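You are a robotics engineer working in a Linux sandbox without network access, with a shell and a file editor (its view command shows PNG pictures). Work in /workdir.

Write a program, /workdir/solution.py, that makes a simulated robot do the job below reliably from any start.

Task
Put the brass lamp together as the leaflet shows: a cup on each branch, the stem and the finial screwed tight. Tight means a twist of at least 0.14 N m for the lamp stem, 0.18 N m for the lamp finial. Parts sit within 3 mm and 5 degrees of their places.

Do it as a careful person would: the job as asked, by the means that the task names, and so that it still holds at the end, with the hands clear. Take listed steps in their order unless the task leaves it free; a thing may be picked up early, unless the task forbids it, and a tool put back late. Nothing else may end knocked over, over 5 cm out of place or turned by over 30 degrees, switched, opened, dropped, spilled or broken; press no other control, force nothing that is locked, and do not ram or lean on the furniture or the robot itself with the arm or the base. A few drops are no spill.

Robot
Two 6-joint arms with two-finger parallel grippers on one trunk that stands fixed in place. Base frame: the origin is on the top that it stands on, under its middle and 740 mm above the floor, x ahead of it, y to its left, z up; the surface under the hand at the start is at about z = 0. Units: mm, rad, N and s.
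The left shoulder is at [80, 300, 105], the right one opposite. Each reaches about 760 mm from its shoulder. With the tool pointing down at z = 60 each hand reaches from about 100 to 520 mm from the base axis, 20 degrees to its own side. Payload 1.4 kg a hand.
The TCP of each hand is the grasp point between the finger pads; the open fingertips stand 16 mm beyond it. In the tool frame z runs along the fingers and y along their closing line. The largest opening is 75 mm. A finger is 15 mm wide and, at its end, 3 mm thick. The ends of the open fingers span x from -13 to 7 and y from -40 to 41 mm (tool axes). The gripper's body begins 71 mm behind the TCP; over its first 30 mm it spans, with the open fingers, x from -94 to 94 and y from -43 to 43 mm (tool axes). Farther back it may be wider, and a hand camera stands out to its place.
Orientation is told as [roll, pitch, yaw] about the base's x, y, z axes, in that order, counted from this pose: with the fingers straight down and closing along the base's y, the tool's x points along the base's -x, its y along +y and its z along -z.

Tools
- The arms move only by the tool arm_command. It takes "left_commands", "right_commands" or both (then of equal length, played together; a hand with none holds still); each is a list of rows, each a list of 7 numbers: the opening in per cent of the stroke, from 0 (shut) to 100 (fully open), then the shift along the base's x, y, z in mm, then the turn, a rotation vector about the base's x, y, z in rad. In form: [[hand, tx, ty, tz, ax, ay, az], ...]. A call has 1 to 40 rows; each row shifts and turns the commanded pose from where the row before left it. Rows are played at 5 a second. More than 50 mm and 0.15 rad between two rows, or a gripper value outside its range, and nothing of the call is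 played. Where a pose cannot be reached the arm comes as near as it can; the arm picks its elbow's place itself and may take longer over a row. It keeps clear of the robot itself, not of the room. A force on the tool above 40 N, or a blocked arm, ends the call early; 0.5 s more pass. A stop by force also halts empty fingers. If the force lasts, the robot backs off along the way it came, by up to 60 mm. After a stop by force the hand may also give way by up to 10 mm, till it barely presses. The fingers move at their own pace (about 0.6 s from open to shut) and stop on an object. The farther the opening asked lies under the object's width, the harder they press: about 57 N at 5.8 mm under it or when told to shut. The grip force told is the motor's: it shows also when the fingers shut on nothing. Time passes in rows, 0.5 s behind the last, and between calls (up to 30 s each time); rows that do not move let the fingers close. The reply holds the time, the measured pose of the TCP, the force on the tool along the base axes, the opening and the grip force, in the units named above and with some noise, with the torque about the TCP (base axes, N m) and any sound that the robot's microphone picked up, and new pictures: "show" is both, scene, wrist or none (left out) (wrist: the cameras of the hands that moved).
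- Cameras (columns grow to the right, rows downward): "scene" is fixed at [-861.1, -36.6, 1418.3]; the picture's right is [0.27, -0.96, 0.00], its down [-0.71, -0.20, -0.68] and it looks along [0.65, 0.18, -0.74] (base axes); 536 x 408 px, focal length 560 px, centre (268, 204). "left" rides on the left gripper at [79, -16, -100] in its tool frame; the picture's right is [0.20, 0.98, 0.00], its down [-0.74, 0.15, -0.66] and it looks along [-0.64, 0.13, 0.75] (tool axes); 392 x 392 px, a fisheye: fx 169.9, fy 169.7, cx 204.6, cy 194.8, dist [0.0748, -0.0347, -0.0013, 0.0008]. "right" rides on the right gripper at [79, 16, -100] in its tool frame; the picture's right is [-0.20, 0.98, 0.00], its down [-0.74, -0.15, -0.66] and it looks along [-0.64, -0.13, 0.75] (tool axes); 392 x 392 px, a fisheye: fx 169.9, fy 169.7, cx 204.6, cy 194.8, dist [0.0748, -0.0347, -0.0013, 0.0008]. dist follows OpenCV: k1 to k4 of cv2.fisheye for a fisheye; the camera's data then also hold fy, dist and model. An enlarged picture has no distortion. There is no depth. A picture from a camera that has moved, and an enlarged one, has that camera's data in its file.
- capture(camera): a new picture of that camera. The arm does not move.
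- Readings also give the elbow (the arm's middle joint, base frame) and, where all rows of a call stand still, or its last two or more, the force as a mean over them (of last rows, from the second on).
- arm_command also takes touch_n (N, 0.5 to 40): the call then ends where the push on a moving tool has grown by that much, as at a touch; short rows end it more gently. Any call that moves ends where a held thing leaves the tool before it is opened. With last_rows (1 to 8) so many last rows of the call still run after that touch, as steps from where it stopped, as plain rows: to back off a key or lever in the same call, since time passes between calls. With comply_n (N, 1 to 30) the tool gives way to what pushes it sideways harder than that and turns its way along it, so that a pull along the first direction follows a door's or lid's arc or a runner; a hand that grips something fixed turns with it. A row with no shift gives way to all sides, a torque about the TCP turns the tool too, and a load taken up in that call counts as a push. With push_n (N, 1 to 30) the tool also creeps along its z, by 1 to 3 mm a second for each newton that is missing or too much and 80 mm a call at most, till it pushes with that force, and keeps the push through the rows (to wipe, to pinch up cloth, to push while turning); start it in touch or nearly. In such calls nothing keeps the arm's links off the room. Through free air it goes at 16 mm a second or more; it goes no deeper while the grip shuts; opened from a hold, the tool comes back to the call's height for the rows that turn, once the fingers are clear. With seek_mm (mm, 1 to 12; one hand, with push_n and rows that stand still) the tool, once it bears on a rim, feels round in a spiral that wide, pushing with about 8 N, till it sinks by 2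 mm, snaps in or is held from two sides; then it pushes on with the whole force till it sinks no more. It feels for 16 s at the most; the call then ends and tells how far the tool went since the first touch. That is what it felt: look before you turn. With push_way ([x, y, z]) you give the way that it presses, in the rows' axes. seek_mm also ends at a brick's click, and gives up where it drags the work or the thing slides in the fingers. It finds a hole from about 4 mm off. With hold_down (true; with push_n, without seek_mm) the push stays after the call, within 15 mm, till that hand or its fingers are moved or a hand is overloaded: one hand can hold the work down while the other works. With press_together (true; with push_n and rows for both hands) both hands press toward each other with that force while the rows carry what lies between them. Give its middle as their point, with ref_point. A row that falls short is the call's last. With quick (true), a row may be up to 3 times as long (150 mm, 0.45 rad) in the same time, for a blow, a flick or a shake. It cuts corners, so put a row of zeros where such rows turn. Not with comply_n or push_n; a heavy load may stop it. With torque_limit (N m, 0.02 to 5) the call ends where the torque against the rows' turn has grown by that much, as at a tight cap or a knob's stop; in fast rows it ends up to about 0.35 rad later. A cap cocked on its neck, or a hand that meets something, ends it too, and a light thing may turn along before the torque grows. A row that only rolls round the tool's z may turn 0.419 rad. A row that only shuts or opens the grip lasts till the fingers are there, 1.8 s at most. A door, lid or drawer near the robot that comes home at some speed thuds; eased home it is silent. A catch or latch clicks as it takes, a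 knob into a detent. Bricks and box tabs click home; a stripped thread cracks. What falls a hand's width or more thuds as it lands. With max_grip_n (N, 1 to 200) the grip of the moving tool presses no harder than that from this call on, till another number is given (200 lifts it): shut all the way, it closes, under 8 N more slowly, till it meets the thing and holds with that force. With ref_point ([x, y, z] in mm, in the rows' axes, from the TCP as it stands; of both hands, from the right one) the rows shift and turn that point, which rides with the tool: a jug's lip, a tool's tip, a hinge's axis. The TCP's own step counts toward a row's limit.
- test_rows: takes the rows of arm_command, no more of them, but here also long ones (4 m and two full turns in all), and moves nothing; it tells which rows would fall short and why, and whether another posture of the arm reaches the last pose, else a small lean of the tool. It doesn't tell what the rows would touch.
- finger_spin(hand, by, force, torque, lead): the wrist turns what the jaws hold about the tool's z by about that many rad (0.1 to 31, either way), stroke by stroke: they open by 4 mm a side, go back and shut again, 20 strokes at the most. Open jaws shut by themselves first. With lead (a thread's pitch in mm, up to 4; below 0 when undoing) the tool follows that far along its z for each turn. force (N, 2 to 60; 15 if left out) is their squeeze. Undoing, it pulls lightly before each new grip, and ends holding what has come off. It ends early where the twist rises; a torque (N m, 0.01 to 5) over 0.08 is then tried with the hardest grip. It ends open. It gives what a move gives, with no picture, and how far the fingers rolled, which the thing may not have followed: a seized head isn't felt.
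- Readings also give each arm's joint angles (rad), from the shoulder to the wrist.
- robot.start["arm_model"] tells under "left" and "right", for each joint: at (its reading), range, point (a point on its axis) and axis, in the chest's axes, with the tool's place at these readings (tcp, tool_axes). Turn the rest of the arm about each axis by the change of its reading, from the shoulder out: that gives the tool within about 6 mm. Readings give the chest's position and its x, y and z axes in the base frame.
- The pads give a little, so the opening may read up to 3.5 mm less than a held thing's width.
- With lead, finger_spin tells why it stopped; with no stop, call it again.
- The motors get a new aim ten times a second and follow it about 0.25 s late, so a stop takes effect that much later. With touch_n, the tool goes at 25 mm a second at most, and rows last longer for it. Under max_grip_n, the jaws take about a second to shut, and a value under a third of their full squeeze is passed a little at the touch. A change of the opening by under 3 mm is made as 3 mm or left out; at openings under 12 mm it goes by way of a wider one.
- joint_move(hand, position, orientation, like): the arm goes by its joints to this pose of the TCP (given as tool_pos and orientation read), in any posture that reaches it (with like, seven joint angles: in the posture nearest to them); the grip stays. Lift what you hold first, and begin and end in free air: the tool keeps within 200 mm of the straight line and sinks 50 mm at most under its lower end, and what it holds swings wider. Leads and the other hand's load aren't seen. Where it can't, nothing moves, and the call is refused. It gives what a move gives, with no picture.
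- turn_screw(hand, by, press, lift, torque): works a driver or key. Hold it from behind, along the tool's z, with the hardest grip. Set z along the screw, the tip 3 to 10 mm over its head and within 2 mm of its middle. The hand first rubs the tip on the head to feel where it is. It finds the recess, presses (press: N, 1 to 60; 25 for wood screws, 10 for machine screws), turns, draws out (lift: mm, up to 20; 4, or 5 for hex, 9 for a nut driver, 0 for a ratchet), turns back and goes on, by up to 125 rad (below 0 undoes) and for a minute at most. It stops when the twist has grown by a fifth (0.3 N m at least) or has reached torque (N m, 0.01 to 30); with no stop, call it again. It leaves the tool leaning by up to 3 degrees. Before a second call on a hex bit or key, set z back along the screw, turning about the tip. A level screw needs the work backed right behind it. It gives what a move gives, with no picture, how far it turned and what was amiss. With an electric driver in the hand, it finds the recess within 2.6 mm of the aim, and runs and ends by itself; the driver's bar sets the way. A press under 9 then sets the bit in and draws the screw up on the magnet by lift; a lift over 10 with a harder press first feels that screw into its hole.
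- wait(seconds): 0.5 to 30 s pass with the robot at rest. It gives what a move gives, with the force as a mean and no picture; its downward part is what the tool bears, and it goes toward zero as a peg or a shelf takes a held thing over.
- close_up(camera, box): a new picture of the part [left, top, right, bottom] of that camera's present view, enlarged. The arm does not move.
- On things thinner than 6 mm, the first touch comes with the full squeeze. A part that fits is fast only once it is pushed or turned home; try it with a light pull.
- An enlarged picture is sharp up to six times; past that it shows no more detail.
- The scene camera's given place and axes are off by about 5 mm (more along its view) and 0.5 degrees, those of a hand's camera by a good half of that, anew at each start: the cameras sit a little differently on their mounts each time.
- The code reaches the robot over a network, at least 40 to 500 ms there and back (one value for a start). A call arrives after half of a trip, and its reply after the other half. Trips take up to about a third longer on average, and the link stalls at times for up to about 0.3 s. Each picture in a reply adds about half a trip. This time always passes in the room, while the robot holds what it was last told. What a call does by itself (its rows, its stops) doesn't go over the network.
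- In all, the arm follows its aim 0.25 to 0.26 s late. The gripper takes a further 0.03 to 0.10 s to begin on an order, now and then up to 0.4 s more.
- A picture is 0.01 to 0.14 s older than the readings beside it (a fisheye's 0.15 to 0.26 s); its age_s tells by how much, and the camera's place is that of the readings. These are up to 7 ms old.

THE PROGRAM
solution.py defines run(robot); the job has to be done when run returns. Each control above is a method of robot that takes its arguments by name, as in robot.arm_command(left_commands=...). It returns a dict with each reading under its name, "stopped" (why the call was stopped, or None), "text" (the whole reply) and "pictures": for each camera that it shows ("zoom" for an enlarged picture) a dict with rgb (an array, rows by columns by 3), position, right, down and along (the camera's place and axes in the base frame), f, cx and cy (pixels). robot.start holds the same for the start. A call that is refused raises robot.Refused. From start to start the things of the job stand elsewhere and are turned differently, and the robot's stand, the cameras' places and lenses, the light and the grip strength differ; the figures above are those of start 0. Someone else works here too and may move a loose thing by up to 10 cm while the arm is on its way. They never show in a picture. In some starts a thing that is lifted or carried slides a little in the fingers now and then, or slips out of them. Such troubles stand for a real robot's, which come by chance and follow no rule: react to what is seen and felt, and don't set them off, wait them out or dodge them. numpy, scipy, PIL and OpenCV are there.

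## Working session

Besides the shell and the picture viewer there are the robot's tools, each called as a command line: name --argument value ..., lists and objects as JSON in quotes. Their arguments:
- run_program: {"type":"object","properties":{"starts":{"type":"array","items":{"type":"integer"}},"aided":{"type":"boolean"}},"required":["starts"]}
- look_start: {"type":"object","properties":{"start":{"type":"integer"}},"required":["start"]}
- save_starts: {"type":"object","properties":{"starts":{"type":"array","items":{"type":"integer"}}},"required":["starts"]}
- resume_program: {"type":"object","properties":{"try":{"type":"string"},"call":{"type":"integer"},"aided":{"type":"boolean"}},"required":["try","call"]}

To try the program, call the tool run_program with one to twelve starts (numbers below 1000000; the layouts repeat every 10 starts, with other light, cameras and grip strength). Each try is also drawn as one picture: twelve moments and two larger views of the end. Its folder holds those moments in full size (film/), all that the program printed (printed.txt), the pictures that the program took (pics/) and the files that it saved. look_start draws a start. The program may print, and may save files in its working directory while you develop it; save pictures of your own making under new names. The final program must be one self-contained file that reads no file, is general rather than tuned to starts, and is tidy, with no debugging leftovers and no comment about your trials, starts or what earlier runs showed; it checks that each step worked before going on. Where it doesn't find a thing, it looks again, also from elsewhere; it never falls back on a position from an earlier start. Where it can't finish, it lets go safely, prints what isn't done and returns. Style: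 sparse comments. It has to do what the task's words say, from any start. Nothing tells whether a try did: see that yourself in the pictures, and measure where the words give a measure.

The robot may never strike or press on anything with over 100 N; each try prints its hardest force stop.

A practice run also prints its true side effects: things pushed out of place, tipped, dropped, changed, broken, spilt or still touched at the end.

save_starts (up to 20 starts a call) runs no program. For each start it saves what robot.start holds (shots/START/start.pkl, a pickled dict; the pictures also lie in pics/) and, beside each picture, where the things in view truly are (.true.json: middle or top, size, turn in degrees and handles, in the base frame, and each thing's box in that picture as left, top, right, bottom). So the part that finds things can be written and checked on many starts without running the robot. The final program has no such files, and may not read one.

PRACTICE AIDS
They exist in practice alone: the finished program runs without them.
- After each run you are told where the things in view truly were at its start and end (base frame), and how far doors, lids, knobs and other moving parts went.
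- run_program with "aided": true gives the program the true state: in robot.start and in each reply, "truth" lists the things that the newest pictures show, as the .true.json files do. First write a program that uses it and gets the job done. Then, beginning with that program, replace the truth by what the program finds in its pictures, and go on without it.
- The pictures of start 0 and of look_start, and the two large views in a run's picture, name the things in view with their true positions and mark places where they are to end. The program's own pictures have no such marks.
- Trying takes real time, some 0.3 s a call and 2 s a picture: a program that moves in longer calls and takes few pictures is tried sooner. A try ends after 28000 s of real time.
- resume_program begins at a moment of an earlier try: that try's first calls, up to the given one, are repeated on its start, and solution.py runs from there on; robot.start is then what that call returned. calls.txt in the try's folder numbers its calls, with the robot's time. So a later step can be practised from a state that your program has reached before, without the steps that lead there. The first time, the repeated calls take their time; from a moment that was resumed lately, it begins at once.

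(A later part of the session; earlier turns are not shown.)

```bash
cd /workdir; cat src/f_arm.py src/g_world.py
```

```text
# ---------------------------------------------------------------- an arm

WANDER = np.array([.07, .06, .06, .1, .1, .1]) * DEG


class Arm:
    """Readings, commands and the errors between the read and the true pose of one arm."""

    def __init__(self, robot, belief, side):
        self.robot, self.belief, self.side = robot, belief, side
        self.told_base = shift(60, 300 * SIDES[side], 105)
        self.base = Frame(belief, None, self.told_base, spread(2, (.5, 1.1, .4)))
        # joint offsets, their give under load, a shift of the tool, and offsets that change with each move
        self.errors = np.zeros(21)
        self.errors[9:11] = .5 * DEG
        sizes = np.r_[.4, .6, .6, 3.5, 2, 2.5, 0, .25, .2, .3, .35, .2] * DEG
        self.index = belief.add(self, np.diag(np.r_[sizes, 11, 6, 5, WANDER] ** 2))
        self.q, self.held, self.load, self.calibrated = None, None, 0., False
        self.note(robot.start)
        self.aim, self.opening = self.read.copy(), self.width
        self.view = View(robot.start['pictures'][side])
        self.mount = inv(self.read) @ self.view.T
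        self.camera = Frame(belief, self, self.mount, spread(2.5, .4))

    def nudge(self, d):
        self.errors += d

    def weight(self, frames):
        """The torque of the hand's weight and its load about each joint (N m)."""
        mass = np.array([-44, 0, -90, 1.]) + self.load * np.array([0, 0, 0, 1])
        lever = frames[..., 6:, :3, :] @ mass - mass[3] * frames[..., :6, :3, 3]
        return (np.cross(lever, [0, 0, -.01]) * joint_axes(frames)).sum(-1)

    def loosen(self, factor):
        part = slice(self.index.stop - 6, self.index.stop)
        self.belief.P[part, part] += factor * np.diag(WANDER ** 2)

    def offsets(self, q):
        e, frames = self.errors, chain(self.told_base, q)
        return e[:6] + e[6:12] * self.weight(frames) + joint_steps(frames) @ e[12:15] + e[15:]

    def lagging(self, q):
        """How many rows the joints need to follow each step of a list of readings."""
        steps = joint_steps(chain(self.told_base, q)) @ self.errors[12:15]
        return np.nan_to_num(np.abs(np.diff(steps, axis=0)).max(1)) / .02

    def frames(self, q):
        """The true frames of the links at the joint readings q."""
        return chain(self.base.T, q + self.offsets(q))

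    def joints(self, T, rounds=1):
        """The joint readings at which the tool truly has the pose T."""
        aim = shift(*-self.errors[12:15]) @ T
        for _ in range(rounds):
            q = solve(self.base.T, aim) - self.errors[:6]
            aim = T @ np.linalg.inv(self.frames(q)[..., 6, :, :]) @ aim
        bent = solve(self.base.T, T)[..., 2:3] > .36
        return np.where(bent, solve(self.base.T, aim) - self.errors[:6], np.nan)

    @property
    def T(self):
        return self.frames(self.q)[6]

    def jacobian(self):
        frames, told = self.frames(self.q), chain(self.told_base, self.q)
        screws = np.c_[np.cross(frames[:6, :3, 3], joint_axes(frames)), joint_axes(frames)].T
        J = self.base.jacobian()
        J[:, self.index] = np.c_[screws, screws * self.weight(told), screws @ joint_steps(told), screws]
        return J

    def balls(self, q, opening):
        """The hand and the links as balls, for any array of joint readings."""
        frames = self.frames(q)
        hand = moved(frames[..., 6, :, :], hand_balls(opening, self.mount[:3, 3]))
        return np.concatenate([hand] + [moved(frames[..., k, :, :], b) for k, b in LIMBS.items()], -2)

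    def set_read(self, T):
        q = solve(self.told_base, T)
        if np.isnan(q).any():
            return
        if self.q is not None:
            travel = np.abs(q - self.q)
            keep = np.exp(-travel / .3 - norm(travel) / 2)
            P, part = self.belief.P, slice(self.index.stop - 6, self.index.stop)
            self.errors[15:] *= keep
            P[part] *= keep[:, None]
            P[:, part] *= keep
            P[part, part] += np.diag(WANDER ** 2 * (1 - keep ** 2))
        self.read, self.q = T, q

    def note(self, reply):
        reading = {key[len(self.side) + 1:]: value for key, value in reply.items() if key.startswith(self.side + '_')}
        self.set_read(pose(Rotation.from_euler('xyz', reading['orientation']).as_matrix() @ DOWN, reading['tool_pos']))
        self.width, self.squeeze = reading['grip_width'], reading['gripper_force']
        self.force = np.array(reading.get('mean force', reading['contact_force']))
        self.torque = np.array(reading['wrist_torque'])

    def rows(self, poses, openings=None):
        """The argument that commands these read poses, a row each."""
        per_cent = np.clip(100 * np.broadcast_to(openings or self.opening, len(poses)) / STROKE, 0, 100)
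        return {self.side + '_commands': [np.r_[hand, b[:3, 3] - a[:3, 3], rotvec(b[:3, :3] @ a[:3, :3].T)].tolist()
                                          for hand, a, b in zip(per_cent, [self.aim] + poses, poses)]}

    def send(self, poses, openings=None, **options):
        reply = self.robot.arm_command(**self.rows(poses, openings), **options)
        self.note(reply)
        stopped = reply['stopped'] or next((key for key in reply if 'out of reach' in key), None)
        self.aim = self.read.copy() if stopped else poses[-1]
        return stopped

    def accepts(self, poses):
        """Tells whether the robot would go all the way through these read poses."""
        some = poses[::-1][::1 + len(poses) // 38][::-1]
        return not any('fall short' in key for key in self.robot.test_rows(**self.rows(some)))

    def play(self, poses, rest=0, trust=.5, **options):
        """Commands the read poses, a row each; tells why the call was stopped, if it was."""
        poses = poses + poses[-1:] * rest
        for first in range(0, len(poses), 40):
            if stopped := self.send(poses[first:first + 40], **options):
                return stopped
        lag = untwist(inv(self.aim) @ self.read)
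        self.aim = self.aim @ twist(lag * trust * np.repeat([1, .5], 3))

    def paced(self, start, goal, mm):
        """The read poses of a straight joint move, a row each, easing in and out."""
        dense = densify(np.array([start, goal]), .01)
        T = chain(self.told_base, dense)[:, 6]
        turn = norm(Rotation.from_matrix(T[1:, :3, :3] @ T[:-1, :3, :3].transpose(0, 2, 1)).as_rotvec())
        cost = np.max([norm(np.diff(T[:, :3, 3], axis=0)) / mm, turn / .12, np.abs(np.diff(dense, axis=0)).max(1) / .15,
                       self.lagging(dense)], 0)
        length = np.r_[0, np.cumsum(cost + 1e-9)]
        ramp = np.arange(1, int(length[-1]) + 3.)
        pace = np.minimum(1, .4 * np.minimum(ramp, ramp[::-1]))
        while pace.sum() < length[-1]:
            pace = np.insert(pace, len(pace) // 2, 1.)
        share = np.interp(np.cumsum(pace) / pace.sum() * length[-1], length, np.linspace(0, 1, len(dense)))
        return list(chain(self.told_base, start + share[:, None] * (goal - start))[:, 6])

    def course(self, path):
        """The read poses that lead through a list of joint readings."""
        start = solve(self.told_base, self.aim)
        path = [self.q if np.isnan(start).any() else start, *path]
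        return [T for a, b in zip(path, path[1:]) for T in self.paced(a, b, 26 if self.held else 40)]

    def glide(self, *goals, mm=8., rad=.05, **options):
        """Moves the tool along straight lines through true poses."""
        q = self.joints(np.array(goals), 3)
        if leeway(q).min() < -.025:
            return 'out of reach'
        poses = [self.aim]
        for goal, rows in zip(chain(self.told_base, q)[:, 6], self.lagging(np.vstack([self.q, q]))):
            start = poses[-1]
            d = untwist(inv(start) @ goal)
            n = int(np.ceil(max(norm(d[:3]) / mm, norm(d[3:]) / rad, rows, 1e-3)))
            poses += [start @ twist(d * k / n) for k in range(1, n + 1)]
        return self.play(poses[1:], **options)

    def open(self, opening):
        self.opening = min(opening, STROKE)
        self.send([self.aim] * 3)

    def shut(self, width):
        """Closes gently on something of this width, then grips; tells whether it is there."""
        self.opening = 0
        self.send([self.aim] * 5, [width + 4, max(width - 2.5, 0), 0, 0, 0])
        trace('gripped', width, self.width, self.squeeze)
        return max(width - 6, 1.5) < self.width < width + 4

    def hold(self, thing):
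        self.held, self.load, self.held_width = thing, MASS[thing.kind] if thing else 0., self.width

    def still_holds(self):
        return self.width > max(1.5, .4 * self.held_width)


def densify(path, step):
    counts = np.ceil(np.abs(np.diff(path, axis=0)).max(1) / step + 1e-9).astype(int)
    return np.vstack([path[:1]] + [np.linspace(a, b, n + 1)[1:] for a, b, n in zip(path, path[1:], counts)])
# ---------------------------------------------------------------- the room

SURFACE = {kind: shape.surface(3. if shape.radius > 100 else 2.) for kind, shape in SHAPES.items()}
LEAFLET_POINTS = LEAFLET.surface(7.)
TREES = {kind: cKDTree(points) for kind, points in SURFACE.items()}
CARGO = {kind: np.pad(shape.surface(5.), ((0, 0), (0, 1))) for kind, shape in SHAPES.items()}


def about(shape, T, cov):
    """A covariance of moves about a shape's middle along the table's axes, as one of its twists."""
    A = adjoint(inv(T) @ shift(*apply(T, shape.middle)))
    return A @ cov @ A.T


class Thing(Frame):
    def __init__(self, belief, kind, T, cov):
        super().__init__(belief, None, T, cov)
        self.kind, self.seat, self.seats = kind, None, {}
        self.propped, self.handy, self.moves, self.trust = False, False, 0, 1.

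    @property
    def shape(self):
        return SHAPES[self.kind]

    @property
    def middle(self):
        return apply(self.T, self.shape.middle)

    @property
    def lift(self):
        """How far it must be raised to come free."""
        return JOINTS[self.kind][2] + 12 if isinstance(self.parent, Thing) else 25

    def moved_from(self, T):
        ends = self.shape.hull if self.kind == 'branch' else self.shape.hull * EZ
        return norm(apply(self.T, ends) - apply(T, ends)).max()

    def freedom(self, mm, degrees):
        """The covariance of a small move; a thing on the table stays on it."""
        flat = not (self.parent or self.propped)
        return about(self.shape, self.T, spread(mm * np.array([1, 1, .02 ** flat]), degrees * np.array([.02 ** flat, .02 ** flat, 1])))


class World:
    def __init__(self, robot):
        self.robot, self.belief = robot, Belief()
        self.arms = {side: Arm(robot, self.belief, side) for side in SIDES}
        self.view = View(robot.start['pictures']['scene'])
        self.camera = Frame(self.belief, None, self.view.T, spread((5, 5, 9), .55))
        self.table = Frame(self.belief, None, np.eye(4), spread(0, 0))
        self.things, self.rng = [], np.random.default_rng(1)
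        self.leaflet = self.wall = self.edges = self.last_seen = None
        # the tool's pose in the step under way, those at which steps failed, and the failures in a row
        self.attempt, self.failed, self.setbacks = None, [], 0

    @property
    def foot(self):
        return next((t for t in self.things if t.kind == 'foot'), None)

    @property
    def held(self):
        return [arm.held for arm in self.arms.values() if arm.held]

    @property
    def props(self):
        return [apply(self.leaflet.T, LEAFLET_POINTS)] if self.leaflet else []

    @property
    def planes(self):
        return [np.r_[-self.wall.T[:3, 0], self.wall.T[:3, 0] @ self.wall.T[:3, 3]]] if self.wall else []

    @property
    def focus(self):
        return self.foot.middle if self.foot else np.mean([t.middle for t in self.things] + [[350, 0, 60]], 0)

    def other(self, arm):
        return next(a for a in self.arms.values() if a is not arm)

    def forget(self, thing):
        """Drops a thing that is not where it was believed to be."""
        self.things.remove(thing)
        self.last_seen = thing.middle
        if thing.seat:
            thing.seat.part, thing.seat.done = None, False

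    def margin(self, points):
        """How far points lie inside the table's edge."""
        return -(points[..., :2] @ self.edges[:, :2].T + self.edges[:, 2]).max(-1)

    def enlarge(self, arm, points, border=.12):
        """A close-up of these points from an arm's camera or (None) the scene's."""
        eye = arm or self
        box = eye.view.box_for(apply(inv(eye.camera.T), points), border)
        reply = self.robot.close_up(camera=arm.side if arm else 'scene', box=box.tolist())
        view = View(reply['pictures']['zoom'])
        if arm:
            arm.set_read(view.T @ inv(arm.mount))
        return view

    def blockers(self, camera, thing):
        """What may stand between a camera and a thing."""
        back, eye = inv(camera.T), camera.T[:3, 3]
        ray = unit(thing.middle - eye)
        others = [(t.shape, back @ t.T) for t in self.things if t is not thing
                  and norm(np.cross(t.middle - eye, ray)) < t.shape.radius + thing.shape.radius]
        balls = np.vstack([arm.balls(arm.q, arm.width) for arm in self.arms.values()])
        near = norm(np.cross(balls[:, :3] - eye, ray)) < balls[:, 3] + thing.shape.radius
        return others + [(Balls(balls[near] + [0, 0, 0, .7]), back)]

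    def study(self, arm, view, thing, least=.42):
        """Fits a thing in a picture and takes the fit in, if it is good."""
        camera = (arm or self).camera
        others = self.blockers(camera, thing)
        for again in (False, True):
            prior, cov = self.belief.expect(camera, thing)
            sight = np.r_[inv(prior)[:3, 3], 0, 0, 0]
            noise = spread(.12, .15) + np.outer(sight, sight) * (.003 if arm else .006) ** 2
            found = fit(view, thing.shape, prior, cov + noise, others)
            d = untwist(inv(prior) @ found.T)
            found.surprise = np.sqrt(d @ np.linalg.solve(cov + noise, d))
            found.good = found.quality > least
            trace('study', self, arm, view, thing, prior, found)
            if again or not found.good or found.surprise < 3.5:
                break
            for mover in {arm, thing.parent} & set(self.arms.values()):
                mover.loosen(found.surprise ** 2 / 4)
            if arm and thing.kind in MASS and not thing.parent and found.surprise > 4.5:
                thing.propped = True
                thing.loosen(thing.freedom(2, 3))
            thing.loosen(thing.freedom(.1 * found.surprise, .15 * found.surprise))
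        if found.good:
            self.belief.absorb(camera, thing, found.T, found.info, noise)
        return found

    def outline(self, arm, thing):
        """Points that enclose a thing, wherever it may be."""
        _, cov = self.belief.expect((arm or self).camera, thing)
        doubt = 2 * np.sqrt(np.diag(cov)[:3].max())
        hull = thing.shape.hull
        return apply(thing.T, hull + doubt * unit(hull - thing.shape.middle))

    def look(self, arm, *things, points=None, least=.42):
        view = self.enlarge(arm, np.vstack([self.outline(arm, t) for t in things]) if points is None else points)
        return [self.study(arm, view, t, least).good for t in things]


class Space:
    """Tells how far an arm, with what it holds, stays clear of the rest."""

    def __init__(self, world, arm, without=(), extra=()):
        self.arm, self.planes, self.failed, self.shy = arm, world.planes, world.failed, 0
        things = [t for t in world.things if t not in without and t is not arm.held]
        self.parts = cKDTree(np.vstack([apply(t.T, SURFACE[t.kind]) for t in things] + list(extra) + [[0, 0, -999]]))
        self.props = cKDTree(np.vstack(world.props + [[0, 0, -999]]))
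        other = world.other(arm)
        self.balls = MAST if other in without else np.vstack([other.balls(other.q, other.width), MAST])

    def gap(self, balls, far=30.):
        """The clearance of any array of sets of balls, up to far."""
        centres, radii = balls[..., :3], balls[..., 3]
        gaps = np.minimum(centres[..., 2] - radii + np.where((radii > 0) & (radii < 4), 4, 1.5), far)
        for plane in self.planes:
            gaps = np.minimum(gaps, centres @ plane[:3] + plane[3] - radii)
        for group in (radii < 6, radii >= 6):
            if group.any():
                reach = radii[group].max() + far
                for tree, doubt in ((self.parts, 0), (self.props, 4)):
                    d = tree.query(centres[group], distance_upper_bound=reach + doubt)[0]
                    gaps[group] = np.minimum(gaps[group], d - radii[group] - doubt)
        flat = centres.reshape(-1, 3)
        low, high = flat.min(0) - 50 - far, flat.max(0) + 50 + far
        near = self.balls[((self.balls[:, :3] + self.balls[:, 3:] > low) & (self.balls[:, :3] - self.balls[:, 3:] < high)).all(1)]
        if len(near):
            d = cdist(flat, near[:, :3]) - near[:, 3]
            gaps = np.minimum(gaps, d.min(1).reshape(radii.shape) - radii - 8)
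        return gaps.min(-1)

    def clearance(self, q, opening, cargo=None, far=30.):
        """The clearance at joint readings q; cargo are balls in the tool's frame."""
        arm, q = self.arm, np.atleast_2d(q)
        frames = arm.frames(q)
        hand = hand_balls(opening, arm.mount[:3, 3])
        balls = moved(frames[:, 6], hand if cargo is None else np.vstack([hand, cargo]))
        limbs = {k: moved(frames[:, k], b) for k, b in LIMBS.items()}
        gaps = self.gap(np.concatenate([balls, limbs[1], limbs[2], limbs[3]], 1), far)
        coarse = np.concatenate([balls[:, :2 * len(FINGER):7], balls[:, 2 * len(FINGER):len(hand)], balls[:, len(hand)::9]], 1)
        coarse = coarse[:, coarse[0, :, 3] < 30]
        # the robot keeps a margin of its own round its body
        own = [limbs[0], limbs[1], limbs[2][:, :-2], np.broadcast_to(MAST[:8], (len(q), 8, 4))]
        own = np.concatenate([b + [0, 0, 0, m + self.shy] for b, m in zip(own, (30, 13, 5, 18))], 1)
        d = norm(coarse[:, :, None, :3] - own[:, None, :, :3]) - coarse[:, :, None, 3] - own[:, None, :, 3]
        return np.minimum(gaps, 4 * d.min((1, 2)))


def cargo_of(thing, grip):
    return moved(grip, CARGO[thing.kind])


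def waypoints(arm, ends, rng):
    """Joint readings above, behind and between the two ends of a move."""
    poses = []
    for _ in range(260):
        share = rng.choice([0, 1, rng.random()])
        T = arm.frames(ends[0] + share * (ends[1] - ends[0]))[6]
        out, size = unit((T[:3, 3] - arm.base.T[:3, 3]) * [1, 1, 0]), rng.uniform(.1, 1)
        turn = rot(np.cross(out, EZ) * rng.uniform(0, size) + rng.normal(size=3) * .15 * size)
        step = EZ * rng.uniform(100, 240) - out * rng.uniform(-40, 160) + rng.normal(size=3) * 50
        poses.append(pose(turn @ T[:3, :3], T[:3, 3] + size * step))
    for T in arm.frames(ends)[:, 6]:
        poses += [shift(*d * way) @ T for d in (20, 45, 80) for way in (EZ, -T[:3, 2], unit(EZ - T[:3, 2]))]
    lifted = [q + [0, -back, back - up, up / 2, 0, 0] for q in ends for back, up in ((.15, .1), (.3, .25), (.55, .45))]
    stray = ends[rng.integers(2, size=60)] + rng.normal(size=(60, 6)) * [.4, .3, .3, .4, .3, .5] - [0, .3, 0, 0, 0, 0]
    q = np.vstack([arm.joints(np.array(poses), 0), np.clip(np.vstack([lifted, stray]), LOW + .05, HIGH - .05)])
    return q[leeway(q) > .02]


def find_path(space, start, goal, opening, cargo):
    """A list of joint readings from start to goal that keeps clear, or None."""
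    ends, rng = np.array([start, goal]), np.random.default_rng()

    def height(q):
        balls = moved(space.arm.frames(q)[:, 6], hand_balls(opening, space.arm.mount[:3, 3]))
        return (balls[..., 2] - balls[..., 3]).min(1)

    tight, low = space.clearance(ends, opening, cargo) - .5, height(ends) - 2

    def usable(q, margin):
        away = np.abs(q[:, None] - ends).max(2)
        need = np.minimum((tight + 3 * margin * np.maximum(away - .03, 0)).min(1), margin)
        floor = np.minimum((low + 12 * margin * np.maximum(away - .12, 0)).min(1), 62)
        return (height(q) >= floor) & (space.clearance(q, opening, cargo, margin) >= need)

    def free(a, b, margin):
        q = densify(np.array([a, b]), .035)
        return all(usable(q[k::4], margin).all() for k in (2, 0, 1, 3) if k < len(q))

    def way_out(q):
        for _ in range(9):
            steps = q + unit(rng.normal(size=(40, 6))) * [.07, .07, .09, .14, .14, .14]
            gaps = space.clearance(steps, opening, cargo, 32)
            best = np.argmax(gaps + .1 * np.minimum(height(steps), 90) - 99 * (leeway(steps) < 0))
            yield (q := steps[best])
            if gaps[best] > 30:
                break

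    if free(start, goal, 14):
        return [start, goal]
    for margin in (14, 11, 7):
        q = waypoints(space.arm, ends, rng)
        q = np.vstack([ends, *way_out(start), *way_out(goal)] + [part[usable(part, margin + 3)] for part in np.array_split(q, 8)])
        cost, excess = norm((q[:, None] - q) * [1.3, 1.3, 1, .6, .5, .3]), np.maximum(height(q) - low.max() - 30, 0)
        cost = cost + .4 * cost ** 2 + .1 + .002 * (excess[:, None] + excess)
        cost[0, 1] = cost[1, 0] = np.inf
        checked = set()
        for _ in range(150):
            before, path = dijkstra(cost, indices=0, return_predecessors=True)[1], [1]
            while before[path[0]] >= 0:
                path.insert(0, before[path[0]])
            if path[0] != 0:
                break
            for a, b in set(zip(path, path[1:])) - checked:
                if not free(q[a], q[b], margin):
                    alike = np.exp(-(norm(q - q[a])[:, None] ** 2 + norm(q - q[b]) ** 2) / .2)
                    cost += .3 * (alike + alike.T)
                    cost[a, b] = cost[b, a] = np.inf
                    break
                checked.add((a, b))
            else:
                for k in path[1:-1]:
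                    if free(q[path[path.index(k) - 1]], q[path[path.index(k) + 1]], margin + 2):
                        path.remove(k)
                return list(q[path])
```

```bash
cd /workdir; cat src/h_moves.py src/i_grasps.py
```

```text
# ---------------------------------------------------------------- moving about

FOLDED = ((-.5, 1.75, 1.3, np.pi / 2, 0), (-.75, 1.9, 1.45, np.pi / 2, 0))


class Trouble(Exception):
    """A step did not work."""


def must(stopped):
    if stopped:
        raise Trouble(stopped)


def travel(world, arm, goal):
    """Takes the arm to the joint readings goal on a free path; a folded arm swings round high up."""
    cargo = cargo_of(arm.held, arm.held.local) if arm.held else None
    space, opening = Space(world, arm), max(arm.opening, arm.width)
    folded = [min(norm(np.array(FOLDED) - q[1:])) < .15 for q in (arm.q, goal)]
    via = np.r_[goal[0], arm.q[1:]] if folded[0] else np.r_[arm.q[0], goal[1:]]
    for space.shy in (0, 12, 25):
        path = None
        if any(folded) and abs(goal[0] - arm.q[0]) > .5 and space.clearance(via, opening, cargo)[0] > 20:
            legs = [find_path(space, a, b, opening, cargo) for a, b in ((arm.q, via), (via, goal))]
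            path = legs[0] + legs[1][1:] if all(legs) else None
        path = path or find_path(space, arm.q, goal, opening, cargo)
        if path is None:
            break
        poses = arm.course(path[1:])
        if arm.accepts(poses):
            return must(arm.play(poses, rest=1))
        trace('refused path', space.shy)
    raise Trouble('no free path')


def viewpoints(world, arm, target, distance, margin, height):
    """Joint readings from which the camera sees the target past the fingers."""
    rng, poses = world.rng, []
    for _ in range(200):
        R = rz(heading(target - arm.base.T[:3, 3]) + rng.normal() * .7) @ ry(-rng.uniform(0, 1.2)) @ rz(rng.uniform(-1.9, 1.9)) @ DOWN
        ray = unit([rng.uniform(-.4, .15), rng.uniform(-.3, .3), 1])
        poses.append(pose(R, target - R @ (arm.mount[:3, 3] + ray * rng.uniform(*distance))))
    q = arm.joints(np.array(poses))
    q = q[leeway(q) > .08]
    balls = arm.balls(q, arm.opening)[:, :2 * len(FINGER) + len(PALM) + 9]
    q = q[(balls[..., 2] - balls[..., 3]).min(1) > height]
    return q[Space(world, arm).clearance(q, arm.opening, far=margin + 5) > margin] if len(q) else q


def go_to_any(world, arm, choices):
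    for q in choices[:4]:
        try:
            travel(world, arm, q)
            return True
        except Trouble:
            pass
    return False


def calibrate(world, arm):
    """Looks at the foot from varied postures to learn the arm's errors."""
    seen, good = [arm.q], 0
    for _ in range(16):
        q = viewpoints(world, arm, world.foot.middle, *(((200, 330), 45, 100) if good < 2 else ((170, 300), 25, 80)))
        if len(q) and go_to_any(world, arm, q[np.argsort(.45 * norm(q - arm.q) - cdist(q, seen).min(1))]):
            seen.append(arm.q)
            good += world.look(arm, world.foot)[0]
        if good == 10:
            break
    if good < 4:
        raise Trouble('the hand camera does not see the foot')
    arm.calibrated = True
    trace('calibrated', arm.side, good, arm.errors[:12] / DEG, arm.errors[12:15], untwist(inv(arm.told_base) @ arm.base.T) / [1, 1, 1, DEG, DEG, DEG])


def prepare(world, arm):
    """Calibrates an arm before its first work; tells whether that was due."""
    if arm.calibrated:
        return False
    make_room(world, arm, world.foot.middle)
    calibrate(world, arm)
    return True


def park(world, arm, least=0.):
    """Folds an arm up where it is out of the way, swung round by at least least."""
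    q = np.array([(a, *rest) for a in np.arange(-120, 121, 15) * DEG for rest in FOLDED])
    q = q[(Space(world, arm).clearance(q, arm.opening, far=45) > 40) & (np.abs(q[:, 0] - arm.q[0]) >= least)]
    balls = arm.balls(q, arm.opening)
    busy = np.array([world.focus, world.other(arm).base.T[:3, 3] / 3 + [150, 0, 0]])
    room = norm(balls[:, :, None, :2] - busy[:, :2]).min((1, 2))
    sights = world.focus + world.rng.normal(size=(60, 3)) * [70, 70, 40]
    cost = [Balls(b).hides(world.camera.T[:3, 3], sights).mean() for b in balls] - np.minimum(room, 300) / 200 + .3 * np.abs(q[:, 0])
    if len(q) and np.abs(arm.q - q[np.argmin(cost)]).max() > .1:
        go_to_any(world, arm, q[np.argsort(cost)])


def make_room(world, arm, *places):
    """Parks the other arm if it is near these places."""
    other = world.other(arm)
    way = np.vstack([beads(arm.base.T[:3, 3], p, 50) for p in places])
    if cdist(other.balls(other.q, other.width)[:2 * len(FINGER) + len(PALM), :2], way[:, :2]).min() < 200:
        park(world, other)


def settle(arm, goal, tolerance=.5, tries=4):
    """Brings the tool to the true pose goal in short, slow steps."""
    for _ in range(tries):
        must(arm.glide(goal, mm=2.5, rad=.03, trust=.7))
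        if norm(arm.T[:3, 3] - goal[:3, 3]) < tolerance:
            break
# ---------------------------------------------------------------- choosing grasps

# where a part may be pinched: point, closing line, width, how far the faces reach round the point, merit
PINCHES = dict(
    branch=[((0, 0, 39), EY, 5.6, 5, 6), ((21, 0, 39), EY, 5.6, 3, 2), ((76.3, 0, 24), EY, 5.6, 3, -2),
            ((76.3, 0, 24), EX, 7.4, 2, -3), ((0, 0, 22), EX, 13.7, 2.5, -1),
            ((21, 0, 39.3), EZ, 7.4, 2, -2), ((59, 0, 11.8), EZ, 7.3, 2.5, -2)]
    + [((76.3, 0, 36), rz(a * DEG) @ EX, 22, 0, -abs(a) / 20) for a in (-60, -30, 0, 30, 60, 90)]
    + [((76.3, 0, 43.5), rz(a * DEG) @ EX, 7.1, .5, -5) for a in range(0, 180, 45)],
    cup=[((0, 0, 28.5), EY, 45.5, 3, 4), ((0, 0, 3), EY, 23.8, 2, -6)],
    dish=[((0, 0, 6), EY, 59, 3, 4)],
    spacer=[((0, 0, 11), EY, 35.8, 3, 4), ((8, 0, 11), EZ, 22, 2, -3)],
    bowl=[((0, 0, 16), EY, 22, 2, 4)],
    stem=[((0, 0, 46), EY, 29, 2, 4), ((0, 0, 74), EY, 27.8, 1, 0), ((0, 0, 6), EY, 32, 2, -4), ((0, 0, 100), EY, 7, 1, -9)],
    finial=[((0, 0, 8), EY, 26, 2, 4), ((0, 0, 32), EY, 23.6, 1, 1), ((0, 0, 29), EZ, 58, 1, -7)],
)
# where on the pads: point in the tool's frame, its distance from their edges, merit
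PADS = (((1, 0, 4), 6.3, 2), ((3, 0, 9), 4.3, 1), ((4, 0, 12.3), 3.3, -1), ((4.8, 0, 14.3), 1.7, -4))
SPINS = np.array([pose(rz(a)) for a in np.arange(0, 360, 10) * DEG])
SKEWS = np.array([-12, 12, -24, 24]) * DEG
CORNERS = np.array([(7.3, 0, 16, 1), (2.5, 0, 16, 1), (-92, 0, -50, 1)])
PLAY = 16.


class Grasps:
    """Tool poses G in a part's frame that pinch it."""

    def __init__(self, kind, G, width, merit, taken=False):
        self.kind, self.G, self.width, self.merit, self.taken = kind, np.array(G), np.array(width), np.array(merit), taken


def grasps_of(kind):
    rows, tree = [], TREES[kind]
    for point, closing, width, slack, merit in PINCHES[kind]:
        balls = hand_balls(width + 7, np.array([79, 0, -100]))
        for line in (closing, -closing) if kind == 'branch' or closing is EZ else (closing,):
            for a in np.arange(0, 360, 10) * DEG:
                ahead = rot(line * a) @ (EX if closing is EZ else EZ)
                R = np.c_[np.cross(line, ahead), line, ahead]
                shown = R[:, 0] @ (SHAPES[kind].middle - point) > 15
                for pad, edge, bonus in PADS:
                    G = pose(R, point - R @ pad)
                    b = moved(G, balls)
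                    if (tree.query(b[:, :3], distance_upper_bound=40)[0] - b[:, 3]).min() > 2.5:
                        rows.append((G, width, merit + bonus + 1.5 * shown - 4 * max(4.3 - edge - slack, 0)))
    return Grasps(kind, *zip(*rows))


GRASPS = {kind: grasps_of(kind) for kind in PINCHES}


def backed(T, distance):
    """Tool poses drawn back from a part, between straight up and along the fingers."""
    up = EZ - T[..., :3, 1] * T[..., 2:3, 1]
    B = T.copy()
    B[..., :3, 3] += distance * unit(.8 * up - T[..., :3, 2])
    return B


def raised(T, height):
    return shift(z=height) @ T


class Stop:
    """The ways an arm can come to a part at the pose T with open fingers, and lift it by rise.

    tools[g, s] is grasp g in its variant s: spun about a round part, or askew on one that will turn into line."""

    def __init__(self, space, grasps, T, rise, askew=False):
        self.space, self.arm, self.grasps, self.T, self.rise = space, space.arm, grasps, T, rise
        kind = grasps.kind
        if kind != 'branch':
            T = T @ pose(rz(heading(T[2, :2]))) @ SPINS
        tools = T.reshape(-1, 4, 4) @ grasps.G[:, None]
        turns = [np.zeros(3)]
        if askew and (kind == 'branch' or kind in ('stem', 'finial') and abs(self.T[2, 2]) < .5):
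            turns += [a * axis for a in SKEWS for axis in ([EZ, self.T[:3, 0]] if kind == 'branch' else [EZ])]
        self.skew = np.repeat(norm(np.array(turns)), tools.shape[1])
        pinch = tools[..., :3, :] @ [3, 0, 9, 1]
        tools = np.array([pose(rot(turn)) @ tools for turn in turns])
        tools[..., :3, 3] += pinch - tools[..., :3, :] @ [3, 0, 9, 1]
        tools = np.concatenate(tools, 1)
        self.tools, self.hope, self.known = tools, np.full(tools.shape[:2], -np.inf), {}
        lowest = (tools[..., 2, :] @ CORNERS.T).min(-1) - np.abs(tools[..., 2, 1]) * (grasps.width[:, None] + PLAY) / 2
        bulk = np.minimum(tools[..., 2, :] @ [-44, 0, -120, 1] - 36, tools[..., 2, :] @ np.r_[self.arm.mount[:3, 3] + [6, 0, -7], 1] - 18)
        may = np.nonzero((lowest > -1) & (bulk > 0))
        room = np.full(len(may[0]), 9.)
        for way in (lambda t: raised(t, rise), lambda t: backed(t, 30), lambda t: t):
            may, room = tuple(k[room > .05] for k in may), room[room > .05]
            q = self.arm.joints(way(tools[may]), 0)
            room = np.minimum(room, leeway(q))
        self.hope[may] = np.where(room > .05, 16 * np.minimum(room, .25) - 8 * np.abs(tools[may][:, 2, 1]) - 1.5 * np.abs(q[:, 4] - 1.57)
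                                  - .6 * np.abs(q[:, 5]) - 18 * self.skew[may[1]], -np.inf)
        for F in space.failed:
            alike = np.exp(((tools[..., :3, :3] * F[:3, :3]).sum((-1, -2)) - 3) / .12)
            self.hope -= 6 * alike * (norm(tools[..., :3, 3] - F[:3, 3]) < 30)

    def opening(self, g, s):
        return min(self.grasps.width[g] + PLAY + 30 * self.skew[s], STROKE)

    def gap(self, g, s):
        if (g, s) not in self.known:
            T, opening = self.tools[g, s], self.opening(g, s)
            way = np.array([T, backed(T, 10), backed(T, 30), raised(T, self.rise)])
            balls = moved(inv(self.T) @ way[:3], hand_balls(opening, self.arm.mount[:3, 3]))
            gap = (TREES[self.grasps.kind].query(balls[..., :3], distance_upper_bound=30)[0] - balls[..., 3]).min() * 1.5
            gap = max(gap, 6) if self.grasps.taken else gap
            for part in (way[:1], way[2:]):
                if gap > 2.5:
                    q = self.arm.joints(part)
                    gap = min(gap, self.space.clearance(q, opening, far=10).min()) if leeway(q).min() > .03 else 0
            self.known[g, s] = gap
        return self.known[g, s]

    def best(self, g, least=-np.inf):
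        """The score and the variant that suit grasp g best."""
        top, variant = least, None
        for s in np.argsort(-self.hope[g])[:24]:
            if self.hope[g, s] + 7 <= top + .5 or self.hope[g, s] == -np.inf:
                break
            gap = self.gap(g, s)
            if gap > 2.5 and self.hope[g, s] + .7 * gap > top:
                top, variant = self.hope[g, s] + .7 * gap, s
        return top, variant

    def feasible(self, least=-27.):
        merit = self.grasps.merit
        return any(self.best(g, least - merit[g])[1] is not None for g in np.argsort(-merit - self.hope.max(1)))


class InHand:
    """Stands for the first stop when the thing is held already."""

    def __init__(self, arm):
        self.arm, self.hope = arm, np.zeros((1, 1))
        self.grasps = Grasps(arm.held.kind, [inv(arm.held.local)], [arm.width], [6], True)

    def best(self, g, least):
        return 7, 0


class Leg:
    """One carry: the grasp g that serves best at both stops, with its variants i and j."""

    def __init__(self, first, second, least=-20.):
        self.first, self.second, self.arm, self.score, self.g = first, second, first.arm, least, None
        merit = first.grasps.merit
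        onward = second.hope.max(1) + 0 * merit
        hope = merit + first.hope.max(1) + onward
        for g in np.argsort(-hope):
            if hope[g] + 14 <= self.score + 1:
                break
            a, i = first.best(g, self.score - merit[g] - onward[g] - 7)
            if i is not None:
                b, j = second.best(g, self.score - merit[g] - a)
                if j is not None:
                    self.score, self.g, self.i, self.j = merit[g] + a + b, g, i, j

    def __bool__(self):
        return self.g is not None
```

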